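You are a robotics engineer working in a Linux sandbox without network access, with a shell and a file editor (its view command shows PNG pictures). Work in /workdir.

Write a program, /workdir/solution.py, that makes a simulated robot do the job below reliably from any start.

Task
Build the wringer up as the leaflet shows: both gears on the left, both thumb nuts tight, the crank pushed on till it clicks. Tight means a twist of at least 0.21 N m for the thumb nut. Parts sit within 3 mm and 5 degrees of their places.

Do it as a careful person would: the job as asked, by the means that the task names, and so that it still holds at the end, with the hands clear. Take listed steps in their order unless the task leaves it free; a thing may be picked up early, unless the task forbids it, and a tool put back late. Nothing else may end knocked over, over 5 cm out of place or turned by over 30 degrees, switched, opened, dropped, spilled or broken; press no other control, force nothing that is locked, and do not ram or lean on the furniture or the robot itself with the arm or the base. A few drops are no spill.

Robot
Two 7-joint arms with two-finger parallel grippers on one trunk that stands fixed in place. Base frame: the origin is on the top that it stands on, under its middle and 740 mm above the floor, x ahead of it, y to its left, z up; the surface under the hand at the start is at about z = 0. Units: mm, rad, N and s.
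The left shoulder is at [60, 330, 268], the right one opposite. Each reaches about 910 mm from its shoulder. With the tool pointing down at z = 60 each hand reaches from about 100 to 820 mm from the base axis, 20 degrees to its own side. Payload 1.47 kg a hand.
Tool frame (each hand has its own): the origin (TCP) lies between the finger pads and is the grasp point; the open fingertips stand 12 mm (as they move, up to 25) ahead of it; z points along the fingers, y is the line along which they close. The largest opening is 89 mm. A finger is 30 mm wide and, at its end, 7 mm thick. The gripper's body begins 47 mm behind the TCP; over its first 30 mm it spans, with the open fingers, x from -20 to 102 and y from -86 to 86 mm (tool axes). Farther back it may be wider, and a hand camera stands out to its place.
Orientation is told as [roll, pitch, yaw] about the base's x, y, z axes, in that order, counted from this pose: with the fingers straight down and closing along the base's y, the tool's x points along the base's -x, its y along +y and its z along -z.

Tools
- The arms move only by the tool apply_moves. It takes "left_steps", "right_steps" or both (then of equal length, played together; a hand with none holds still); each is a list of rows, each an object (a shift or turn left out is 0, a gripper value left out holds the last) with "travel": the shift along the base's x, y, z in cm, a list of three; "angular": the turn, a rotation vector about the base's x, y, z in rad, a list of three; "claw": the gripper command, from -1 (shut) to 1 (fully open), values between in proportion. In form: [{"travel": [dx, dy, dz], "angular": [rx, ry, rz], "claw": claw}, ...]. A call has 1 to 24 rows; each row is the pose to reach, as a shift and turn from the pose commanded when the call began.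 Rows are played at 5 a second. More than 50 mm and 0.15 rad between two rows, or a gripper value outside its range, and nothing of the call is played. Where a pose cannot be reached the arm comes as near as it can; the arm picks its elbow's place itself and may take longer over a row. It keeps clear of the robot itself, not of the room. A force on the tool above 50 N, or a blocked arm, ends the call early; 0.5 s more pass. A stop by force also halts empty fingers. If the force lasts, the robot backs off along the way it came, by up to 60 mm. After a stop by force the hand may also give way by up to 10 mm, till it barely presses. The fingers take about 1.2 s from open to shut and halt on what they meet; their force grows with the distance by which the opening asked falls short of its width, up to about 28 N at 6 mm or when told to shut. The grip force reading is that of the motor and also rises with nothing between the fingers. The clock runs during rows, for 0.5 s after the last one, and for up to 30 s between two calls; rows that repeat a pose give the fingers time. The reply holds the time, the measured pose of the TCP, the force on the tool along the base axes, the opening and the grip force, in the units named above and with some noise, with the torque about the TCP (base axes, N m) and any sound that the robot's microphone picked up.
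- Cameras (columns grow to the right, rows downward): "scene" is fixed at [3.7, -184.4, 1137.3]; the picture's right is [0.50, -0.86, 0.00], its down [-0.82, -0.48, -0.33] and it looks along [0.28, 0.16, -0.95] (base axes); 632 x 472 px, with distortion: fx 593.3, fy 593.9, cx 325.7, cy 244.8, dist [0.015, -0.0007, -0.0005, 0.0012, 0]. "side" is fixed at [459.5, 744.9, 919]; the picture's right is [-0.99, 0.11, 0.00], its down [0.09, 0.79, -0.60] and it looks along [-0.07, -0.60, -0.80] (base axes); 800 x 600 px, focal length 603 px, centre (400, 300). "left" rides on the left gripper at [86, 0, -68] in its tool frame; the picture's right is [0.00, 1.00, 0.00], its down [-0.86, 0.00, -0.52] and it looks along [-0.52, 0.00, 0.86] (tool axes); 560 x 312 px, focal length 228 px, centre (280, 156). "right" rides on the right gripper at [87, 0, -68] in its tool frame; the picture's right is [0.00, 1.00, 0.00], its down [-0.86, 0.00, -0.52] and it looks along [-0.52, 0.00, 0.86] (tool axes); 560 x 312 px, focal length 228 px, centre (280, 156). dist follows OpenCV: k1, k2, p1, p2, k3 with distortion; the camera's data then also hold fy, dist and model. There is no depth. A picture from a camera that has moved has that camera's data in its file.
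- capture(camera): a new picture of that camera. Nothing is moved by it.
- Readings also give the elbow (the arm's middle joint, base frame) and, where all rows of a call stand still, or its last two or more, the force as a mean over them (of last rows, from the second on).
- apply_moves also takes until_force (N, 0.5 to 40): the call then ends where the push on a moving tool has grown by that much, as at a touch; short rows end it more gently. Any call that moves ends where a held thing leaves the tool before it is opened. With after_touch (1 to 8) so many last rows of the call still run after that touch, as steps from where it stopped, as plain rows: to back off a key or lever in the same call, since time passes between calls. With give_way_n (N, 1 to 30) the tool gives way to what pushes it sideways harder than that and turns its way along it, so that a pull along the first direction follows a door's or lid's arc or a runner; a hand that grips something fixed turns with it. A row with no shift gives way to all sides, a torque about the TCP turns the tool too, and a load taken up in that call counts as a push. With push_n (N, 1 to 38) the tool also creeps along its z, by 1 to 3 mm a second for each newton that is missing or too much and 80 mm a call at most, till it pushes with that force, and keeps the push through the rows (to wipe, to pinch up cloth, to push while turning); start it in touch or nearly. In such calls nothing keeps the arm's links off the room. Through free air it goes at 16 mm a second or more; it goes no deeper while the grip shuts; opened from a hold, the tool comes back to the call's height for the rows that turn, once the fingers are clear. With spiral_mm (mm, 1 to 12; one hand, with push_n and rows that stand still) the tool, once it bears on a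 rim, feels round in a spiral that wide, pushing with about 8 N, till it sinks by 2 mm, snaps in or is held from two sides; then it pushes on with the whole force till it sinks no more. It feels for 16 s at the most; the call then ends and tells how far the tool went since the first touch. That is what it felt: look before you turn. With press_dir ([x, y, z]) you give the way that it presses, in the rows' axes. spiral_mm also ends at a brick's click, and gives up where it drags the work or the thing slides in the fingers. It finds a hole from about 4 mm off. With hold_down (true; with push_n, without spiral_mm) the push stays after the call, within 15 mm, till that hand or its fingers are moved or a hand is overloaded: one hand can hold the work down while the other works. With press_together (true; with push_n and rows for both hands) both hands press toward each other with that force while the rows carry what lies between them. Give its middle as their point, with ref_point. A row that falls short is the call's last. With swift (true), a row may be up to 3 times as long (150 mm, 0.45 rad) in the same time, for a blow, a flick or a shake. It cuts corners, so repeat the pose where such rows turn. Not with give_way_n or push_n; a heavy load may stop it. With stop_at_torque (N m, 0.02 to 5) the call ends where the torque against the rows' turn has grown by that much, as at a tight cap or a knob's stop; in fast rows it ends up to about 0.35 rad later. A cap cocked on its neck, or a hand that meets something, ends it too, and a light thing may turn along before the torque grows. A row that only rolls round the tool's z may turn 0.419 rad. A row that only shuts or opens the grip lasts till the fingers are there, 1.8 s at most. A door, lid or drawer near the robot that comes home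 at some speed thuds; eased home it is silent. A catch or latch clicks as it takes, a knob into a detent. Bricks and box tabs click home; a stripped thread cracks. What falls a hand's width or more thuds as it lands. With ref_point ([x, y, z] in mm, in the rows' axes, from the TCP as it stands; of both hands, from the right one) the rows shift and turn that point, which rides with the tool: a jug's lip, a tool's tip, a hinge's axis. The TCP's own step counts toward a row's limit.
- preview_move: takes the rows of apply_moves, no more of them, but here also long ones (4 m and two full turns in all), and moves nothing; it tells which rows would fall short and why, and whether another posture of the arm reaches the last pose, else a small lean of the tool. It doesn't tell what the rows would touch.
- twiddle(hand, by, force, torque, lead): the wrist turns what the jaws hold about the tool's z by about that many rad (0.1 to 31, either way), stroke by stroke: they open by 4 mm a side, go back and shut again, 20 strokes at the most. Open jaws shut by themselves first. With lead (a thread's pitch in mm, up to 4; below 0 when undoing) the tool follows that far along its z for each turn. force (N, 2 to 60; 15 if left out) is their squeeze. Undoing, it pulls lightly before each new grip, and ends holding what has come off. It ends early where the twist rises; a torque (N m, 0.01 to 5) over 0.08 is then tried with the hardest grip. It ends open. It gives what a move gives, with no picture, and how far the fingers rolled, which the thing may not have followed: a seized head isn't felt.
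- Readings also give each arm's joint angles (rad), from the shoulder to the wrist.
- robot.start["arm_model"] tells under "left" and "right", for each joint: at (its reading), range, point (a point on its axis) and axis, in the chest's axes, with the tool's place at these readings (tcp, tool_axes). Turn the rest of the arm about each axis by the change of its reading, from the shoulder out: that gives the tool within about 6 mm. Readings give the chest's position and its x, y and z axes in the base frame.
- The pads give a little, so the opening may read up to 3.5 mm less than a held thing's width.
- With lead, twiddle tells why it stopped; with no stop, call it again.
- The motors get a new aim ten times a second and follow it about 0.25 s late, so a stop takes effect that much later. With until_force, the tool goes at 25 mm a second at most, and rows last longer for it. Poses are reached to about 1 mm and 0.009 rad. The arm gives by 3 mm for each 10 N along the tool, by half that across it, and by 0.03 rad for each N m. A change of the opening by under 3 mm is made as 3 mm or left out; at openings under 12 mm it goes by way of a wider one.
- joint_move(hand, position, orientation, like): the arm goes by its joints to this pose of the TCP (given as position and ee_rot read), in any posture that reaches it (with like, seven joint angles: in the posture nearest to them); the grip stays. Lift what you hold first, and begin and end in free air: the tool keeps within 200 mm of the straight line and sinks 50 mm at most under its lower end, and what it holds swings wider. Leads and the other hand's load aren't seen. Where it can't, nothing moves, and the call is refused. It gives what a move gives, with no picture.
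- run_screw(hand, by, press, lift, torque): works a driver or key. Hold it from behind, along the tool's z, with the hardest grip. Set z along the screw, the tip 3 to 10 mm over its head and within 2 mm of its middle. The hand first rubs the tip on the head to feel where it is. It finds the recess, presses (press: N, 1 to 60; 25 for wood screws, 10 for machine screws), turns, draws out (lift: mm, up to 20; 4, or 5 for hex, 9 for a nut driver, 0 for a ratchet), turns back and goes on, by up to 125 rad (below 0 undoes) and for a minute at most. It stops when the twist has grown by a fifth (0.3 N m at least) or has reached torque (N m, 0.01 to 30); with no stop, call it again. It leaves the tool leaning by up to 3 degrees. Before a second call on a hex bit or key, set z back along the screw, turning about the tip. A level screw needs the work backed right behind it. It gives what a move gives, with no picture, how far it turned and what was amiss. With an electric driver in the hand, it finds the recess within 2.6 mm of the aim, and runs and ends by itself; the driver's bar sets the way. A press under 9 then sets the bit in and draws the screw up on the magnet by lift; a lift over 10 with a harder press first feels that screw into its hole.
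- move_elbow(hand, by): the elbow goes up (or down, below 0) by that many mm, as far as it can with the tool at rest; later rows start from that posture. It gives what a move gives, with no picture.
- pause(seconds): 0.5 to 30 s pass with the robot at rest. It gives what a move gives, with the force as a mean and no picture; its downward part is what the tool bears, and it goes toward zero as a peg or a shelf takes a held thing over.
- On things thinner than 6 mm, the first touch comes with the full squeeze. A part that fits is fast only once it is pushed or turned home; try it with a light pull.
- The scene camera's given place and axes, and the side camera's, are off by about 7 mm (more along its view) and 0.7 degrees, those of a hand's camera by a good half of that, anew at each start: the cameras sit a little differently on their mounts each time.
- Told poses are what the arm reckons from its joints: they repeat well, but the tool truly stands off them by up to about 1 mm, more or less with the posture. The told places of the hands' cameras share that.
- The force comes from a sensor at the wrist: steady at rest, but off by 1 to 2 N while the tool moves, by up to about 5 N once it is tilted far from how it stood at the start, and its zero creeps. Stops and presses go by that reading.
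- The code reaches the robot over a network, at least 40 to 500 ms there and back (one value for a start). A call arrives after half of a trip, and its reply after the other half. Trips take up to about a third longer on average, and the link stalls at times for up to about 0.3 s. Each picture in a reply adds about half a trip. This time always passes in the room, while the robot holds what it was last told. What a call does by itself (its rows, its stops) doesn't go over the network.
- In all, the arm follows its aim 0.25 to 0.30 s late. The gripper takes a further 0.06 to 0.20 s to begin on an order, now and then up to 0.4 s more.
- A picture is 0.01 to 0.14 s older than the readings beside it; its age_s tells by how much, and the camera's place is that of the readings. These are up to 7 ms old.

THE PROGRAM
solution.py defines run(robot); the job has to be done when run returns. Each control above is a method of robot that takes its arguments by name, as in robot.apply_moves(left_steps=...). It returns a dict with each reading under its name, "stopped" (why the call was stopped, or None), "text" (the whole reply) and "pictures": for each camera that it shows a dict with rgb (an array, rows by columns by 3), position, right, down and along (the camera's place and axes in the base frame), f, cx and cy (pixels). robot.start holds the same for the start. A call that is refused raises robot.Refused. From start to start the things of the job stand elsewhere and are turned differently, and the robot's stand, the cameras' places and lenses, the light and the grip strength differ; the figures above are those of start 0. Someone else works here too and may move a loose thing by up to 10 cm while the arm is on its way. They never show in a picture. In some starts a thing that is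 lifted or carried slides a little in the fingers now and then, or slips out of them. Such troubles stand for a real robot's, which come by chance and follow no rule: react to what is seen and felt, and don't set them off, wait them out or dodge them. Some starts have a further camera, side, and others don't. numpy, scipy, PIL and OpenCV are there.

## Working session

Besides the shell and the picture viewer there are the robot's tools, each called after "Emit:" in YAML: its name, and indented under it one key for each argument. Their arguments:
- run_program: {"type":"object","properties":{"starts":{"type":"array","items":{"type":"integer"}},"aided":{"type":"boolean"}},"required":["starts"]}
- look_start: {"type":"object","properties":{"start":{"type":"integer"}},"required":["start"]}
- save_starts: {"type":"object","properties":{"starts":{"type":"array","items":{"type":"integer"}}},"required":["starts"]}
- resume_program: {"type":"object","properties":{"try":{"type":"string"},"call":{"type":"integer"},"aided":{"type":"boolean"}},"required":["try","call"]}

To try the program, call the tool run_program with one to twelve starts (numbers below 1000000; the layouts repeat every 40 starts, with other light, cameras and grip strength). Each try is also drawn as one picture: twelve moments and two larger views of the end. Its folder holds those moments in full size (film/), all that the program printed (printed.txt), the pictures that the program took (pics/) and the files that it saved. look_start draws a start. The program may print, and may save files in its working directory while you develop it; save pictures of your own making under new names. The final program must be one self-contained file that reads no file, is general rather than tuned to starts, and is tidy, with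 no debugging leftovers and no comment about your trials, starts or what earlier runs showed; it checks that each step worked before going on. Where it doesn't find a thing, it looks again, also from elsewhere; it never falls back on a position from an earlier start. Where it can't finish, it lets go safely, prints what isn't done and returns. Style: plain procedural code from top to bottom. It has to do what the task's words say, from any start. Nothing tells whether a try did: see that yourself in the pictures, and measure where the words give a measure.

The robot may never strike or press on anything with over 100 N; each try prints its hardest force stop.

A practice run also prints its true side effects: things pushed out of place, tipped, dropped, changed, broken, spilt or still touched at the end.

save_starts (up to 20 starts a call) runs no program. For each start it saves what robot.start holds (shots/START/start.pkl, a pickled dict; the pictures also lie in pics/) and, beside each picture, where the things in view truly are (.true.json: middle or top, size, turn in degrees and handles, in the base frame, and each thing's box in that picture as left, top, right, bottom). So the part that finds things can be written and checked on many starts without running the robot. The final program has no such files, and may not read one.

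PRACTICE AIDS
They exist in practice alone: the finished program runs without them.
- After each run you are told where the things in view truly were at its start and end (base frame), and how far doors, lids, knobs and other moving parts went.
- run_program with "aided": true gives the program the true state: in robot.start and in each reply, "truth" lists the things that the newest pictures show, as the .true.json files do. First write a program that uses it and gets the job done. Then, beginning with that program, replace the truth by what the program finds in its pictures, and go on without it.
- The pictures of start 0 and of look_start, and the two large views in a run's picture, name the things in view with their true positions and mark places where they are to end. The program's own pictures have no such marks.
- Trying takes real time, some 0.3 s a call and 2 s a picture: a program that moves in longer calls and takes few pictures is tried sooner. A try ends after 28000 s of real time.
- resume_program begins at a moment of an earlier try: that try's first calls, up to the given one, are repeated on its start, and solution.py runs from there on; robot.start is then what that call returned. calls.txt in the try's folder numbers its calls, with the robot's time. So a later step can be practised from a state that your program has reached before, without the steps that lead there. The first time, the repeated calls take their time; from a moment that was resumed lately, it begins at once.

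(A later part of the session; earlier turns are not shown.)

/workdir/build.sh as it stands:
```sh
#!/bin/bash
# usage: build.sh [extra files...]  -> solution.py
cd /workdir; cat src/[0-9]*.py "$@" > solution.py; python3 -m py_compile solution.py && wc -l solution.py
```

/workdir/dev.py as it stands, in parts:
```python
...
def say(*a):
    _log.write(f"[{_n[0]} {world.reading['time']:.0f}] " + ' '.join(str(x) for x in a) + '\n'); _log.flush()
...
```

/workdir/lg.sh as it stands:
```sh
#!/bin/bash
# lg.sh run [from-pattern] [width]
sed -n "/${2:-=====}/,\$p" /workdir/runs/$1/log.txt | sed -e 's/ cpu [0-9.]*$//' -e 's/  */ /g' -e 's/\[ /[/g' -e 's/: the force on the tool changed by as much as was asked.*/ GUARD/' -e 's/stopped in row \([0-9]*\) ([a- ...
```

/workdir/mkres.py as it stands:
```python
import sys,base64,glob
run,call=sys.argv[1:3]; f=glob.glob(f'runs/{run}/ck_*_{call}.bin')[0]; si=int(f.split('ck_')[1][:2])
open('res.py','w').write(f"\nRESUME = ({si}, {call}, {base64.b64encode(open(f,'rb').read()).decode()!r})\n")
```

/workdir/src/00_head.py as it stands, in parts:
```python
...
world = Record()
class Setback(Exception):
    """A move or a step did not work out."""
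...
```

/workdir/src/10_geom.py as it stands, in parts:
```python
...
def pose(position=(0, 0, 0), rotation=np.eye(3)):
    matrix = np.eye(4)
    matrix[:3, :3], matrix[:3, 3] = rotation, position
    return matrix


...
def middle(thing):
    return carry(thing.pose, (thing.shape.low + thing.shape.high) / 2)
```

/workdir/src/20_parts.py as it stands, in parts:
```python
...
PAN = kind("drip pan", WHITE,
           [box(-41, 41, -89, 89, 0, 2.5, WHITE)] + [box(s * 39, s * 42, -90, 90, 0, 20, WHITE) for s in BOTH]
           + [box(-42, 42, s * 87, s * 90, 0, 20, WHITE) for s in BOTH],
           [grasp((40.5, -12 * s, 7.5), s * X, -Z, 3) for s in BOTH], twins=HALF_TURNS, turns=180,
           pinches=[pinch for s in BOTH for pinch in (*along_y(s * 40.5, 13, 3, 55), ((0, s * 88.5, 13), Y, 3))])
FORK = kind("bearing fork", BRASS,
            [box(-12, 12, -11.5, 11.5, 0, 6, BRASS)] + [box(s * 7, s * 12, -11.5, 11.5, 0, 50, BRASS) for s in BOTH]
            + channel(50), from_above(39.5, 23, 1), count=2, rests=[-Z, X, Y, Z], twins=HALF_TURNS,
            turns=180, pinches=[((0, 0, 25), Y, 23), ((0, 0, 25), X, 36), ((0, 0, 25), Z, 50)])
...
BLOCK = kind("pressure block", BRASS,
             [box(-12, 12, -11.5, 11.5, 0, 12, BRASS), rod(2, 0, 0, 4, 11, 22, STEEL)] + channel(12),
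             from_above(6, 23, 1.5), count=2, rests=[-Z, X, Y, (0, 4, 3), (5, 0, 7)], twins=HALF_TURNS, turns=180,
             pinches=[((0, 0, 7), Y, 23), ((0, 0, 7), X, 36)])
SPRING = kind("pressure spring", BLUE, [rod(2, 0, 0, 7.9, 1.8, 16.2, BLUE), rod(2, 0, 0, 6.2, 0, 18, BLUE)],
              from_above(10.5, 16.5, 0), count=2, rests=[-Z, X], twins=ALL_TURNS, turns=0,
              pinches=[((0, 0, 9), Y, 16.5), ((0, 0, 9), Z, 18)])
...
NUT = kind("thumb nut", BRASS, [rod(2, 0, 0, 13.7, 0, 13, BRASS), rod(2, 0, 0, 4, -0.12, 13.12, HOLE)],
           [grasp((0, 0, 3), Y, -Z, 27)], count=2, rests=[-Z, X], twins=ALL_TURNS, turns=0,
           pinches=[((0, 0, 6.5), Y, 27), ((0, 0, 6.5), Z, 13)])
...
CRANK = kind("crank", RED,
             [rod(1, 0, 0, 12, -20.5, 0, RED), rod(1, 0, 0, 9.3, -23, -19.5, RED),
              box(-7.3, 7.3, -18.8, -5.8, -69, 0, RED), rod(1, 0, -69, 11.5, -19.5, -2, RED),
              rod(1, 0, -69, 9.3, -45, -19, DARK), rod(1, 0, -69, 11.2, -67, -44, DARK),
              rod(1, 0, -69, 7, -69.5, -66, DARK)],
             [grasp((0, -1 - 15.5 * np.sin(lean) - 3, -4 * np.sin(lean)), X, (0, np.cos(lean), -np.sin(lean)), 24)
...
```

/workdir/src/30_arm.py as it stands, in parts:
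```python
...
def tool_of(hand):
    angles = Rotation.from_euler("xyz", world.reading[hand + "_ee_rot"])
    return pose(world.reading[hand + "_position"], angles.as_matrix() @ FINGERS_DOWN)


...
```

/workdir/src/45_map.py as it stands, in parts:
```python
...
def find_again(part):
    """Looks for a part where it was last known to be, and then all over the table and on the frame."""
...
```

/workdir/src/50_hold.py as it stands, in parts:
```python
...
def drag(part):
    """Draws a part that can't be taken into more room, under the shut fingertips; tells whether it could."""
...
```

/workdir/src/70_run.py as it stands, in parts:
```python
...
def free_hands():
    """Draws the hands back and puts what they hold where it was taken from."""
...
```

```bash
cd /workdir; ./lg.sh 028_start67 "=====" 220; cat runs/028_start67/calls.txt | awk '{print $4}' | sort | uniq -c
```

```text
[450 911] ===== right spring
[450 911] plan_relay True
[460 946] examine 0.94 [0.2 0.4 0. ]
[465 957] pick_up pressure spring left sup 0.94 moved [-0.5 1. -0. ] width 16.3 cost 3.8 lean 27
[472 968] am left [165.6, -94.1, 31.3] [-1.7, -0.6, 0.2] 16.3 | row 7 GUARD
[479 982] identify 1 views at [174.5 -85.2 0. ]: pressure spring 0.93 [176.5 -82.3 9. ] up [-0. 0. 1.]
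[482 989] identify 2 views at [174.5 -85.2 0. ]: pressure spring 0.97 [176.4 -82.5 9. ] up [-0. 0. 1.]
[482 989] put_down pressure spring at [166.1 -93.5 31.3]
[489 1004] examine 0.96 [0.1 0.2 0.1]
[494 1013] pick_up pressure spring left sup 0.96 moved [1. -0.5 0.1] width 15.6 cost 0.2 lean 0
[501 1031] post_watcher ['right', 'left'] cam [213. -28. 245.]
[504 1033] mg 2 sup 0.68 change [0.6 0.1 -0.3 0. -0. 0. ] at [-1.6 -109.8 211.5 0.2 -0.1 180. ] 
[509 1040] mg 2 sup 0.72 change [0.4 0.1 -0.8 0. 0.1 -0. ] at [-1.1 -110.4 163.2 -0.2 0.6 180. ] 
[511 1042] am left [291.3, -9.6, 186.9] [-0.1, 0.2, 0.6] 15.6 | row 5 GUARD
[515 1047] mg 2 sup 0.67 change [-0.7 0.3 0.3 0. -0.1 -0. ] at [-0.5 -110.4 163.9 -0. 0.2 -179.9] 
[517 1050] am left [289.3, -9.9, 187.2] [-0.5, 0.0, 0.7] 15.6 | row 5 GUARD
[521 1054] mg 2 sup 0.69 change [1.4 -0.4 0. -0. 0. 0. ] at [-3.4 -109.5 163.7 -0. 0.2 -179.9] 
[524 1060] insert at [0.4 -110. 141.8 -0. 0.2 -179.9] F [-0.4, -0.1, 2.0]
[530 1066] inspect [1.9 0.2 -1.4 -0.4 1.1 -0. ] sup 0.83 
[530 1066] ===== top bar
[538 1079] examine 0.99 [-0. -0.2 -0.2]
[543 1088] pick_up top bar right sup 0.99 moved [0.1 0.7 -0.2] width 55.9 cost 0.2 lean 0
[553 1114] post_watcher ['left', 'right'] cam [24. 335. 221.]
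[556 1116] mg 2 sup 0.90 change [0.6 -0.2 -0.1 -0. 0. 0.1] at [1.3 -1.1 210.8 -0.1 -0.2 0. ] 
[561 1122] mg 2 sup 0.89 change [-0.4 0.1 0. 0.1 0.2 -0. ] at [-1.1 0.9 188.9 -0.3 0.4 0. ] 
[563 1126] insert at [0.2 0.8 161. 0.1 -0. 0. ] F [-1.7, -3.2, 3.7]
[569 1133] inspect [0.4 0.6 1. 0.1 0.1 0.1] sup 0.94 
[569 1133] ===== left thumb nut
[579 1153] examine 0.88 [-0.7 0.2 0. ]
[584 1162] pick_up thumb nut left sup 0.88 moved [0.7 -0.8 0. ] width 28.1 cost 0.1 lean 0
[595 1183] post_watcher ['right', 'left'] cam [-42. 180. 232.]
[598 1184] mg 2 sup 0.89 change [0.1 -0.3 -1. -0. 0.2 -0. ] at [20.4 110.5 212.6 -0.2 0. 149.9] 
[603 1190] mg 2 sup 0.89 change [-0.2 -0.3 -0.1 -0. 0.1 -0. ] at [20.2 109.8 188.1 -0.3 0.1 149.9] 
[605 1193] insert at [20.2 109.9 180.4 -0.1 -0.2 150.2] F [-0.4, -0.2, -0.7]
[607 1196] centre_on_nut 9.0 moved [0.4 0. -2.5]
[608 1196] twiddle left [309.9, 210.0, 204.4] [-0.4, -0.3, -0.3] 42.2 | fingers rolled: 19.548 / strokes: 7
[609 1263] centre_on_nut 5.1 moved [0.2 0.3 -1.3]
[610 1263] twiddle left [310.0, 210.2, 201.8] [-0.5, -0.4, -0.2] 42.2 | fingers rolled: 15.708 / strokes: 6
[611 1326] centre_on_nut 2.0 moved [0.2 -0.4 -1.4]
[612 1326] twiddle left [310.5, 209.8, 200.0] [-0.6, -0.1, -0.3] 41.0 | fingers rolled: 2.67 / strokes: 4 / stopped: the twist at the wrist rose to the torque asked for
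[612 1361] tighten True
[618 1367] inspect [-0.2 0.2 0.9 0. -2.2 -0. ] sup 0.71 
[618 1367] PRINT Giving up: test over. Not done: left thumb nut, right thumb nut, near feed board, far feed board, crank.
[621 1377] END real 393
    209 apply_moves
    144 capture
    159 joint_move
    106 pause
      3 twiddle
```

```bash
cd /workdir; ls runs/021_start54 | head -3; python3 mkres.py 021_start54 $(ls runs/021_start54/ck_00_* | sed 's/.*_//; s/.bin//'); cat > x7.py <<'E'

_presses = presses; _lean = [0, 0]
def presses(part):
    for h in _presses(part):
        t = part.pose @ h.pose; lean = np.degrees(np.arccos(np.clip(-t[2, 2], -1, 1)))
        if abs(lean - _lean[0]) < 2 and (lean < 2 or (abs(t[2, 1]) > 0.1) == _lean[1]): yield h
_glide = glide
def glide(hand, target, step=25.0, guard=None, **o):
    r = _glide(hand, target, step, guard, **o)
    if guard in (4, 18, None): say('   glide', guard, r, tool_of(hand)[:3, 3], world.reading[hand + '_ft_force'])
    return r
def complete(step):
    for kind, i, lean, roll in ((NUT, 0, 0, 0), (NUT, 1, 58, 1), (BLOCK, 0, 0, 0), (BLOCK, 1, 45, 0), (SPRING, 0, 25, 0), (SPRING, 1, 58, 1), (FORK, 0, 0, 0), (CRANK, 0, 25, 0), (PAN, 0, 0, 0)):
        part = [p for p in world.parts if p.kind is kind][i]; _lean[:] = lean, roll; say('=====', kind.name, lean, roll)
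        try:
            if drag(part):
                want = middle(part); find_again(part); say('RESULT', kind.name, 'off by', middle(part) - want, 'up', part.pose[2, :3])
        except Setback as e: say('setback', e); free_hands()
    raise Setback('over')
E
./build.sh dev.py x7.py res.py; head -c 40 res.py
```

```text
calls.txt
ck_00_141.bin
ck_01_181.bin
2288 solution.py

RESUME = (0, 141, 'eJztnAdcE9u370MVOyqK
```

Emit:
resume_program:
  try: "021_start54"
  call: 141

```text
start 54: the program ran to its end; ended at 749 s after 253 calls; force stops 0; side effects: none; picture: runs/029_start54/film.png
truly, at the start (base frame, mm): drip pan middle [368.0, -274.0, 10.0], turned -89.0 degrees; bearing fork middle [459.0, -23.0, 25.0], turned 54.0 degrees; bearing fork middle [213.0, -125.0, 25.0], turned 91.0 degrees; driven roller middle [249.0, 361.0, 30.0], turned -180.0 degrees; top roller middle [323.0, 369.0, 30.0], turned -180.0 degrees; pressure block middle [475.0, -82.0, 11.0], turned 106.0 degrees; pressure block middle [229.0, -404.0, 11.0], turned -26.0 degrees; pressure spring middle [190.0, -313.0, 9.0], turned 69.0 degrees; pressure spring middle [260.0, -122.0, 9.0], turned 102.0 degrees; top bar middle [530.0, -285.0, 17.0], turned -90.0 degrees; feed board middle [403.0, 368.0, 16.0], turned -87.0 degrees; feed board middle [482.0, 375.0, 16.0], turned -90.0 degrees; thumb nut middle [457.0, -374.0, 7.0], turned 49.0 degrees; thumb nut middle [281.0, -331.0, 7.0], turned 177.0 degrees; crank handle middle [620.0, 383.0, 12.0], turned 13.0 degrees; leaflet middle [633.0, 105.0, 133.0], turned -93.0 degrees
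truly, at the end (base frame, mm): drip pan middle [368.0, -274.0, 10.0], turned -89.0 degrees; bearing fork middle [459.0, -23.0, 25.0], turned 54.0 degrees; bearing fork middle [195.0, -129.0, 25.0], turned 100.0 degrees; driven roller middle [249.0, 361.0, 30.0], turned -180.0 degrees; top roller middle [323.0, 369.0, 30.0], turned -180.0 degrees; pressure block middle [437.0, -144.0, 11.0], turned 105.0 degrees; pressure block middle [289.0, -438.0, 11.0], turned -26.0 degrees; pressure spring middle [227.0, -313.0, 8.0], turned 89.0 degrees; pressure spring middle [259.0, -189.0, 9.0], turned 102.0 degrees; top bar middle [530.0, -285.0, 17.0], turned -90.0 degrees; feed board middle [403.0, 368.0, 16.0], turned -87.0 degrees; feed board middle [482.0, 375.0, 16.0], turned -90.0 degrees; thumb nut middle [424.0, -433.0, 7.0], turned 50.0 degrees; thumb nut middle [280.0, -357.0, 7.0], turned 179.0 degrees; crank handle middle [613.0, 450.0, 12.0], turned 22.0 degrees; milk hopper middle [445.0, 745.0, 34.0], turned -90.0 degrees
Giving up: over. Not done: drip pan, left bearing fork, right bearing fork, driven roller, top roller, left pressure block, right pressure block, left spring, right spring, top bar, left thumb nut, right thumb nut, near feed board, far feed board, crank.
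```

```bash
cd /workdir; ./lg.sh 029_start54 "=====" 170 | grep -v "identify\|examine\|find_again\|glide None True.*xx"
```

```text
[142 282] ===== thumb nut 0 0
[152 299] am right [457.9, -372.2, 37.1] [0.0, 0.4, 0.5] 0.0 | row 4 GUARD
[152 301] glide 4 False [457.9 -372.2 37.1] [0.0, 0.4, 0.5]
[153 301] glide None True [458. -372.3 37. ] [-0.7, 0.5, 2.9]
[154 306] glide 18 True [424.9 -432.2 37.3] [1.3, 1.6, 4.1]
[155 307] glide None True [424. -432.6 41.6] [0.3, 0.5, 0.2]
[157 310] glide None True [423.8 -432.2 126.3] [0.3, 0.0, 0.2]
[157 310] drag True thumb nut from [455.9 -372.2 6.7] to [420.9 -432.8 6.7]
[171 331] RESULT thumb nut off by [3.1 0.9 -0. ] up [0. -0. 1.]
[171 331] ===== thumb nut 58 1
[182 355] am right [289.0, -344.5, 32.8] [0.8, 0.0, 0.8] 0.0 | row 4 GUARD
[182 357] glide 4 False [289. -344.5 32.8] [0.8, 0.0, 0.8]
[183 358] glide None True [288.9 -344.5 32.8] [0.1, 0.1, 4.1]
[184 360] glide 18 True [288.9 -385. 31. ] [0.5, 0.3, 0.3]
[185 361] glide None True [288.6 -384.7 35.7] [0.0, 0.2, 0.3]
[187 365] glide None True [338.1 -471.7 98.4] [0.6, 0.0, 0.2]
[187 365] drag True thumb nut from [279.9 -330.3 6.7] to [279.9 -370.3 6.7]
[201 391] RESULT thumb nut off by [0.2 14.5 -0. ] up [-0. -0. 1.]
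[201 391] ===== pressure block 0 0
[211 410] am left [473.6, -81.8, 46.3] [0.4, 0.0, 0.1] 0.0 | row 6 GUARD
[211 412] glide 4 False [473.6 -81.8 46.3] [0.4, 0.0, 0.1]
[212 413] glide None True [473.4 -82.5 46.1] [0.9, 0.3, 2.0]
[213 417] glide 18 True [439.1 -142.3 46.2] [0.6, 1.0, 3.9]
[214 418] glide None True [438.7 -142.6 50.2] [-0.1, -0.3, -0.2]
[216 421] glide None True [438.6 -142.7 135.4] [0.0, -0.1, 0.0]
[216 421] drag True pressure block from [474.2 -81.2 11. ] to [439.2 -141.9 11. ]
[229 445] RESULT pressure block off by [-2.3 -1.1 -0. ] up [-0. -0. 1.]
[229 445] ===== pressure block 45 0
[239 461] am left [227.0, -397.5, 49.5] [0.3, -0.2, 0.4] 0.0 | row 6 GUARD
[239 463] glide 4 False [227. -397.5 49.5] [0.3, -0.2, 0.4]
[240 464] glide None True [226.9 -397.3 49.4] [0.0, 0.1, 1.6]
[241 468] glide 18 True [287.8 -431.7 49.6] [-0.6, 0.4, 2.7]
[242 469] glide None True [287.5 -431.1 53.2] [0.3, -0.1, -0.1]
[244 472] glide None True [282.4 -403.2 154.7] [0.2, 0.1, -0.2]
[244 472] drag True pressure block from [228.3 -403.1 11.1] to [288.9 -438.1 11.1]
[256 490] RESULT pressure block off by [0.4 1.1 -0. ] up [-0. 0. 1.]
[256 490] ===== pressure spring 25 0
[267 511] am left [187.7, -316.1, 45.7] [0.3, -0.1, 0.3] 0.0 | row 6 GUARD
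[267 513] glide 4 False [187.7 -316.1 45.7] [0.3, -0.1, 0.3]
[268 514] glide None True [188.3 -315.3 45.6] [0.1, 0.1, 2.7]
[269 518] glide 18 True [257.6 -314.6 43.5] [-2.0, 0.3, -1.0]
[270 519] glide None True [258. -313.8 47.3] [-1.1, 1.3, -2.9]
[272 522] glide None True [263.7 -303.3 131.1] [0.4, 0.1, -0.2]
[272 522] drag True pressure spring from [189.2 -311.6 9. ] to [259.2 -311.6 9. ]
[285 544] RESULT pressure spring off by [-33.1 0.4 -1.1] up [-1. -0. 0.]
[285 544] ===== pressure spring 58 1
[297 571] am right [270.1, -136.0, 35.1] [0.2, 0.3, 0.5] 0.0 | row 6 GUARD
[297 573] glide 4 False [270.1 -136. 35.1] [0.2, 0.3, 0.5]
[298 574] glide None True [270. -136. 34.9] [-0.1, 0.1, 3.6]
[299 578] glide 18 True [269.5 -205.3 34.7] [0.6, 2.3, 7.3]
[300 579] glide None True [269.2 -205.6 39. ] [0.1, 0.2, 0.8]
[302 583] glide None True [309.8 -276.2 90. ] [0.1, 0.2, 0.4]
[302 583] drag True pressure spring from [259.3 -121.1 9. ] to [259.3 -191.1 9. ]
[314 604] RESULT pressure spring off by [-0.9 3. 0. ] up [0. -0. 1.]
[314 604] ===== bearing fork 0 0
[324 620] am left [211.9, -123.7, 72.2] [0.7, 0.3, 0.1] 0.0 | row 6 GUARD
[324 622] glide 4 False [211.9 -123.7 72.2] [0.7, 0.3, 0.1]
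[325 623] glide None True [212.1 -123.8 72. ] [1.0, -0.1, 1.4]
[326 625] glide 18 True [194.8 -133.8 71.4] [1.3, 1.1, 2.6]
[327 626] glide None True [194.6 -134.2 75.7] [0.6, 0.0, -0.5]
[329 629] glide None True [194.7 -133.7 163.6] [0.9, 0.0, -1.0]
[329 629] drag True bearing fork from [211.9 -123.6 25.1] to [194.6 -133.6 25.1]
[339 643] RESULT bearing fork off by [-0.7 5.2 -0.1] up [0. -0. 1.]
[339 643] ===== crank 25 0
[350 668] am left [632.1, 396.0, 45.8] [0.6, 0.2, -0.5] 0.0 | row 7 GUARD
[350 670] glide 4 False [632.1 396. 45.8] [0.6, 0.2, -0.5]
[351 671] glide None True [631.9 395.6 44.6] [0.7, 0.1, -0.6]
[352 676] glide 18 True [631.8 465.1 45.1] [0.5, -0.3, 0.0]
[353 677] glide None True [631.6 464.7 49.9] [0.5, 0.2, -0.8]
[355 680] glide None True [618. 464. 141.3] [0.3, 0.1, -0.6]
[355 680] drag True crank from [619.3 383.9 11.9] to [619.3 453.9 11.9]
[365 694] RESULT crank off by [-7.3 -3.4 0. ] up [1. -0. 0.]
[365 694] ===== drip pan 0 0
[376 720] glide 4 True [367.4 -273.9 34.7] [0.5, 0.1, -0.5]
[377 721] glide None True [367.4 -273.4 33. ] [0.4, 0.0, -0.5]
[378 723] glide 18 True [358. -290.8 33.4] [0.5, 0.3, -0.7]
[379 724] glide None True [358. -290.6 38.6] [0.3, -0.2, -0.6]
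[381 727] glide None True [358. -290.2 133.7] [0.9, 0.1, -0.6]
[381 727] drag True drip pan from [367.8 -272.6 10.2] to [357.8 -289.9 10.2]
[393 745] RESULT drip pan off by [10.2 17.3 0.3] up [-0. 0. 1.]
[393 745] PRINT Giving up: over. Not done: drip pan, left bearing fork, right bearing fork, driven roller, top roller, left pressure block, right pressure block, left spr
[394 749] END real 339
```

```bash
cd /workdir && ls && wc -l src/*.py && cat build.sh && cat src/00_head.py src/10_geom.py
```

```text
__pycache__
armfit.py
build.sh
c1.py
cal.pkl
carve.py
carve2.py
colstat.py
dev.py
drop.py
e.py
ed.py
exp.py
frameP.pkl
fv.py
grid.py
hist.py
kin0.py
leaf.py
lg.sh
lib.py
log.txt
maps.py
meas.py
mframe.py
mkres.py
mparts.py
o1.txt
o2.txt
pics
res.py
rp.py
runs
shots
show.py
solution.py
src
src_bak1
src_bak2
start0
stats.py
stop.py
t_bound.py
t_cal.py
t_cal2.py
t_close.py
t_cr2.py
t_crank.py
t_crop.py
t_det.py
t_drop.py
t_fail.py
t_lost.py
t_map.py
t_meas.py
t_ortho.py
t_plan.py
t_plan0.py
t_route.py
t_view.py
t_x.py
t_y.py
tri.py
v
vox.pkl
x1.py
x2.py
x3.py
x4.py
x5.py
x6.py
x7.py
x_arm.py
xlib.py
    44 src/00_head.py
   202 src/10_geom.py
   158 src/20_parts.py
   314 src/30_arm.py
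   160 src/35_move.py
   336 src/40_see.py
   288 src/45_map.py
   310 src/50_hold.py
   290 src/60_fit.py
    53 src/70_run.py
  2155 total
#!/bin/bash
# usage: build.sh [extra files...]  -> solution.py
cd /workdir; cat src/[0-9]*.py "$@" > solution.py; python3 -m py_compile solution.py && wc -l solution.py
"""Builds the bench wringer in the order of its leaflet.

The hand cameras find the frame and the parts and fit solid models to their edges. One hand carries
each part to just above its place, both cameras measure it there against the frame, and it goes in
under a force guard. Lengths are in mm, poses are 4 x 4 matrices in the base frame.
"""
import contextlib
import functools
import itertools
from types import SimpleNamespace as Record

import cv2
import numpy as np
from scipy.ndimage import map_coordinates
from scipy.sparse.csgraph import shortest_path
from scipy.spatial.transform import Rotation

HANDS = ("left", "right")
OTHER = {"left": "right", "right": "left"}
X, Y, Z = np.eye(3)
FINGERS_DOWN = np.diag([-1.0, 1.0, -1.0])
WIDE_OPEN = 89.0
EDGE_STEP = 1.2
MAP_CELL = 2.5
WORK_SPAN = 570
BOTH = (1, -1)
PAIRS = list(itertools.product(BOTH, BOTH))
HOLE, STEEL, DARK, GREEN, BRASS, BLUE, RED, ORANGE, TAN, CREAM, WHITE = range(11)

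world = Record()


class Setback(Exception):
    """A move or a step did not work out."""


class Loss(Setback):
    """A part is nowhere to be seen."""


class Refusal(Setback):
    """The robot declined a call, and nothing moved."""


# ---------------------------------------------------------------- poses and solids

def pose(position=(0, 0, 0), rotation=np.eye(3)):
    matrix = np.eye(4)
    matrix[:3, :3], matrix[:3, 3] = rotation, position
    return matrix


def shift(x=0, y=0, z=0):
    return pose((x, y, z))


def turn(axis, degrees):
    return pose(rotation=Rotation.from_rotvec(np.radians(degrees) * np.asarray(axis, float)).as_matrix())


def unit(vectors):
    vectors = np.asarray(vectors, float)
    return vectors / np.maximum(np.linalg.norm(vectors, axis=-1, keepdims=True), 1e-9)


def invert(matrix):
    return pose(-matrix[:3, 3] @ matrix[:3, :3], matrix[:3, :3].T)


def carry(matrix, points):
    return points @ matrix[:3, :3].T + matrix[:3, 3]


def nudge(matrix, change):
    """The pose after a shift and a turn in its own axes."""
    return matrix @ pose(change[:3], Rotation.from_rotvec(change[3:]).as_matrix())


def difference(start, end):
    """The shift and the rotation vector, in base axes, from one pose to another."""
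    return end[:3, 3] - start[:3, 3], Rotation.from_matrix(end[:3, :3] @ start[:3, :3].T).as_rotvec()


def apart(first, second):
    return float(np.linalg.norm(first[:3, 3] - second[:3, 3]))


def blend(start, end, share):
    travel, spin = difference(start, end)
    return pose(start[:3, 3] + share * travel, Rotation.from_rotvec(share * spin).as_matrix() @ start[:3, :3])


def squared_up(columns):
    left, _, right = np.linalg.svd(np.column_stack(columns))
    return left @ right


def box(x0, x1, y0, y1, z0, z1, tint):
    low, high = np.array([x0, y0, z0], float), np.array([x1, y1, z1], float)
    return [*(low + high) / 2, *np.abs(high - low) / 2, -1, tint]


def rod(axis, a, b, radius, start, end, tint):
    """A cylinder along axis 0, 1 or 2; a and b are its other two coordinates."""
    return [*np.insert([float(a), b], axis, (start + end) / 2),
            *np.insert([float(radius), radius], axis, abs(end - start) / 2), axis, tint]


def solid(pieces):
    rows = np.array(pieces, float)
    centre, half, axis = rows[:, :3], rows[:, 3:6], rows[:, 6].astype(int)
    return Record(centre=centre, half=half, axis=axis, tint=rows[:, 7].astype(int),
                  round=(axis[:, None] >= 0) & (axis[:, None] != np.arange(3)),
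                  low=(centre - half).min(0), high=(centre + half).max(0), balls=None, creases=None, hulls=None)


def distance(shape, points):
    """Signed distance of points from a solid, in the solid's own axes."""
    offset = np.abs(points[:, None] - shape.centre)
    radial = np.sqrt((offset ** 2 * shape.round).sum(2, keepdims=True))
    over = np.where(shape.round, radial, offset) - shape.half
    outside = (np.maximum(over, 0) ** 2 * np.where(shape.round, 0.5, 1)).sum(2)
    return (np.sqrt(outside) + np.minimum(over.max(2), 0)).min(1)


def crossing(start, ray):
    """Where rays enter and leave the cube of half side one."""
    near, far = (-1 - start) / ray, (1 - start) / ray
    return np.maximum(np.minimum(near, far).max(-1), 0), np.minimum(np.maximum(near, far).min(-1), 1)


def blocked(shape, eye, points, grow=-0.2):
    """Which points the solid hides from the eye."""
    ray, size = eye - points + 1e-9, (shape.high - shape.low) / 2 + grow
    hit = np.less(*crossing((points - (shape.high + shape.low) / 2) / size, ray / size))
    half = np.maximum(shape.half + grow, 0.01)
    start, ray = (points[hit, None] - shape.centre) / half, ray[hit, None] / half
    enter, leave = crossing(start, ray)
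    a, b = (ray * ray * shape.round).sum(2) + 1e-12, (ray * start * shape.round).sum(2)
    gap = b * b - a * ((start * start * shape.round).sum(2) - 1)
    root = np.sqrt(np.maximum(gap, 0))
    hit[hit] = ((gap > 0) & (np.maximum(enter, (-b - root) / a) < np.minimum(leave, (-b + root) / a))).any(1)
    return hit


def balls(shape):
    """Rows of x, y, z and radius that fill a solid."""
    if shape.balls is None:
        rows = []
        for centre, half, curved, tint in zip(shape.centre, shape.half, shape.round, shape.tint):
            radius = half.min()
            if tint != HOLE:
                counts = np.ceil(2 * (half - radius) / max(1.4 * radius, 7)).astype(int) + 1
                grid = np.array(list(itertools.product(
                    *(np.linspace(radius - h, h - radius, n) for h, n in zip(half, counts)))))
                reach = np.linalg.norm(grid * curved, axis=1, keepdims=True)
                grid = np.where(curved, grid * np.minimum(1, (half - radius) / np.maximum(reach, 1e-6)), grid)
                rows += [[*(centre + point), radius] for point in grid]
        shape.balls = np.array(rows)
    return shape.balls


def coarse(rows, cell=28):
    """Fewer and larger balls that enclose these."""
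    cells = np.unique(np.round(rows[:, :3] / cell), axis=0, return_inverse=True)[1].ravel()
    merged = []
    for group in (rows[cells == index] for index in range(cells.max() + 1)):
        centre = np.average(group[:, :3], 0, group[:, 3] ** 3)
        merged.append([*centre, (np.linalg.norm(group[:, :3] - centre, axis=1) + group[:, 3]).max()])
    return np.array(merged)


def hulls(shape):
    """For each piece, 24 points that span it."""
    if shape.hulls is None:
        ring = np.radians(np.arange(24) // 2 * 30)
        drum = np.column_stack([np.tile(BOTH, 12), np.cos(ring), np.sin(ring)])
        cube = np.array(list(itertools.product(BOTH, repeat=3)) * 3)
        shape.hulls = np.array([centre + half * (cube if axis < 0 else np.roll(drum, axis, 1))
                                for centre, half, axis in zip(shape.centre, shape.half, shape.axis)])
    return shape.hulls


def spaced(half):
    count = max(int(2 * half / EDGE_STEP), 1)
    return ((np.arange(count) + 0.5) / count * 2 - 1)[:, None] * half


def edge_rows(points, along, outward, tint):
    return np.column_stack([points, *np.broadcast_arrays(along, outward, points)[:2], np.full(len(points), tint)])


def creases(shape):
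    """Rows of point, direction, outward direction and tint along the solid's sharp edges."""
    if shape.creases is None:
        rows = []
        for centre, half, axis, tint in zip(shape.centre, shape.half, shape.axis, shape.tint):
            lines = []
            for index in range(3):
                along, first, second = np.roll(np.eye(3), -index, 0)
                if axis < 0:
                    lines += [(centre + spaced(half[index]) * along + (a * first + b * second) * half,
                               along, a * first, b * second) for a, b in PAIRS]
                elif axis == index:
                    angles = spaced(np.pi * (half @ first)) / (half @ first)
                    radial = np.cos(angles) * first + np.sin(angles) * second
                    lines += [(centre + (radial + end * along) * half, np.cross(along, radial), radial, end * along)
                              for end in BOTH]
            for points, along, first, second in lines:
                sharp = sum(distance(shape, points + 0.08 * (a * first + b * second)) < 0 for a, b in PAIRS) == 1
                outward, shade = (-first, shape.tint[0]) if tint == HOLE else (unit(first + second), tint)
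                rows.append(edge_rows(points, along, outward, shade)[sharp])
        shape.creases = np.vstack(rows)
    return shape.creases


def limbs(shape, eye):
    """The same rows along the lines where round pieces turn away from the eye."""
    rows = [np.zeros((0, 10))]
    for centre, half, axis, tint in zip(shape.centre, shape.half, shape.axis, shape.tint):
        along, first, second = np.roll(np.eye(3), -axis, 0)
        a, b = (eye - centre) @ first, (eye - centre) @ second
        if axis >= 0 and tint != HOLE and np.hypot(a, b) > 1.05 * (half @ first):
            for angle in np.arctan2(b, a) + np.array(BOTH) * np.arccos((half @ first) / np.hypot(a, b)):
                radial = np.cos(angle) * first + np.sin(angle) * second
                rows.append(edge_rows(centre + spaced(half[axis]) * along + radial * half, along, radial, tint))
    return np.vstack(rows)


def corners(shape):
    return np.array(list(itertools.product(*zip(shape.low, shape.high))))


def farthest(shape, first, second):
    """How far a solid's corners move at the most from one pose to another."""
    return np.linalg.norm(carry(first - second, corners(shape)), axis=1).max()


def lowest(thing):
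    return carry(thing.pose, hulls(thing.shape))[..., 2].min()


def middle(thing):
    return carry(thing.pose, (thing.shape.low + thing.shape.high) / 2)
```

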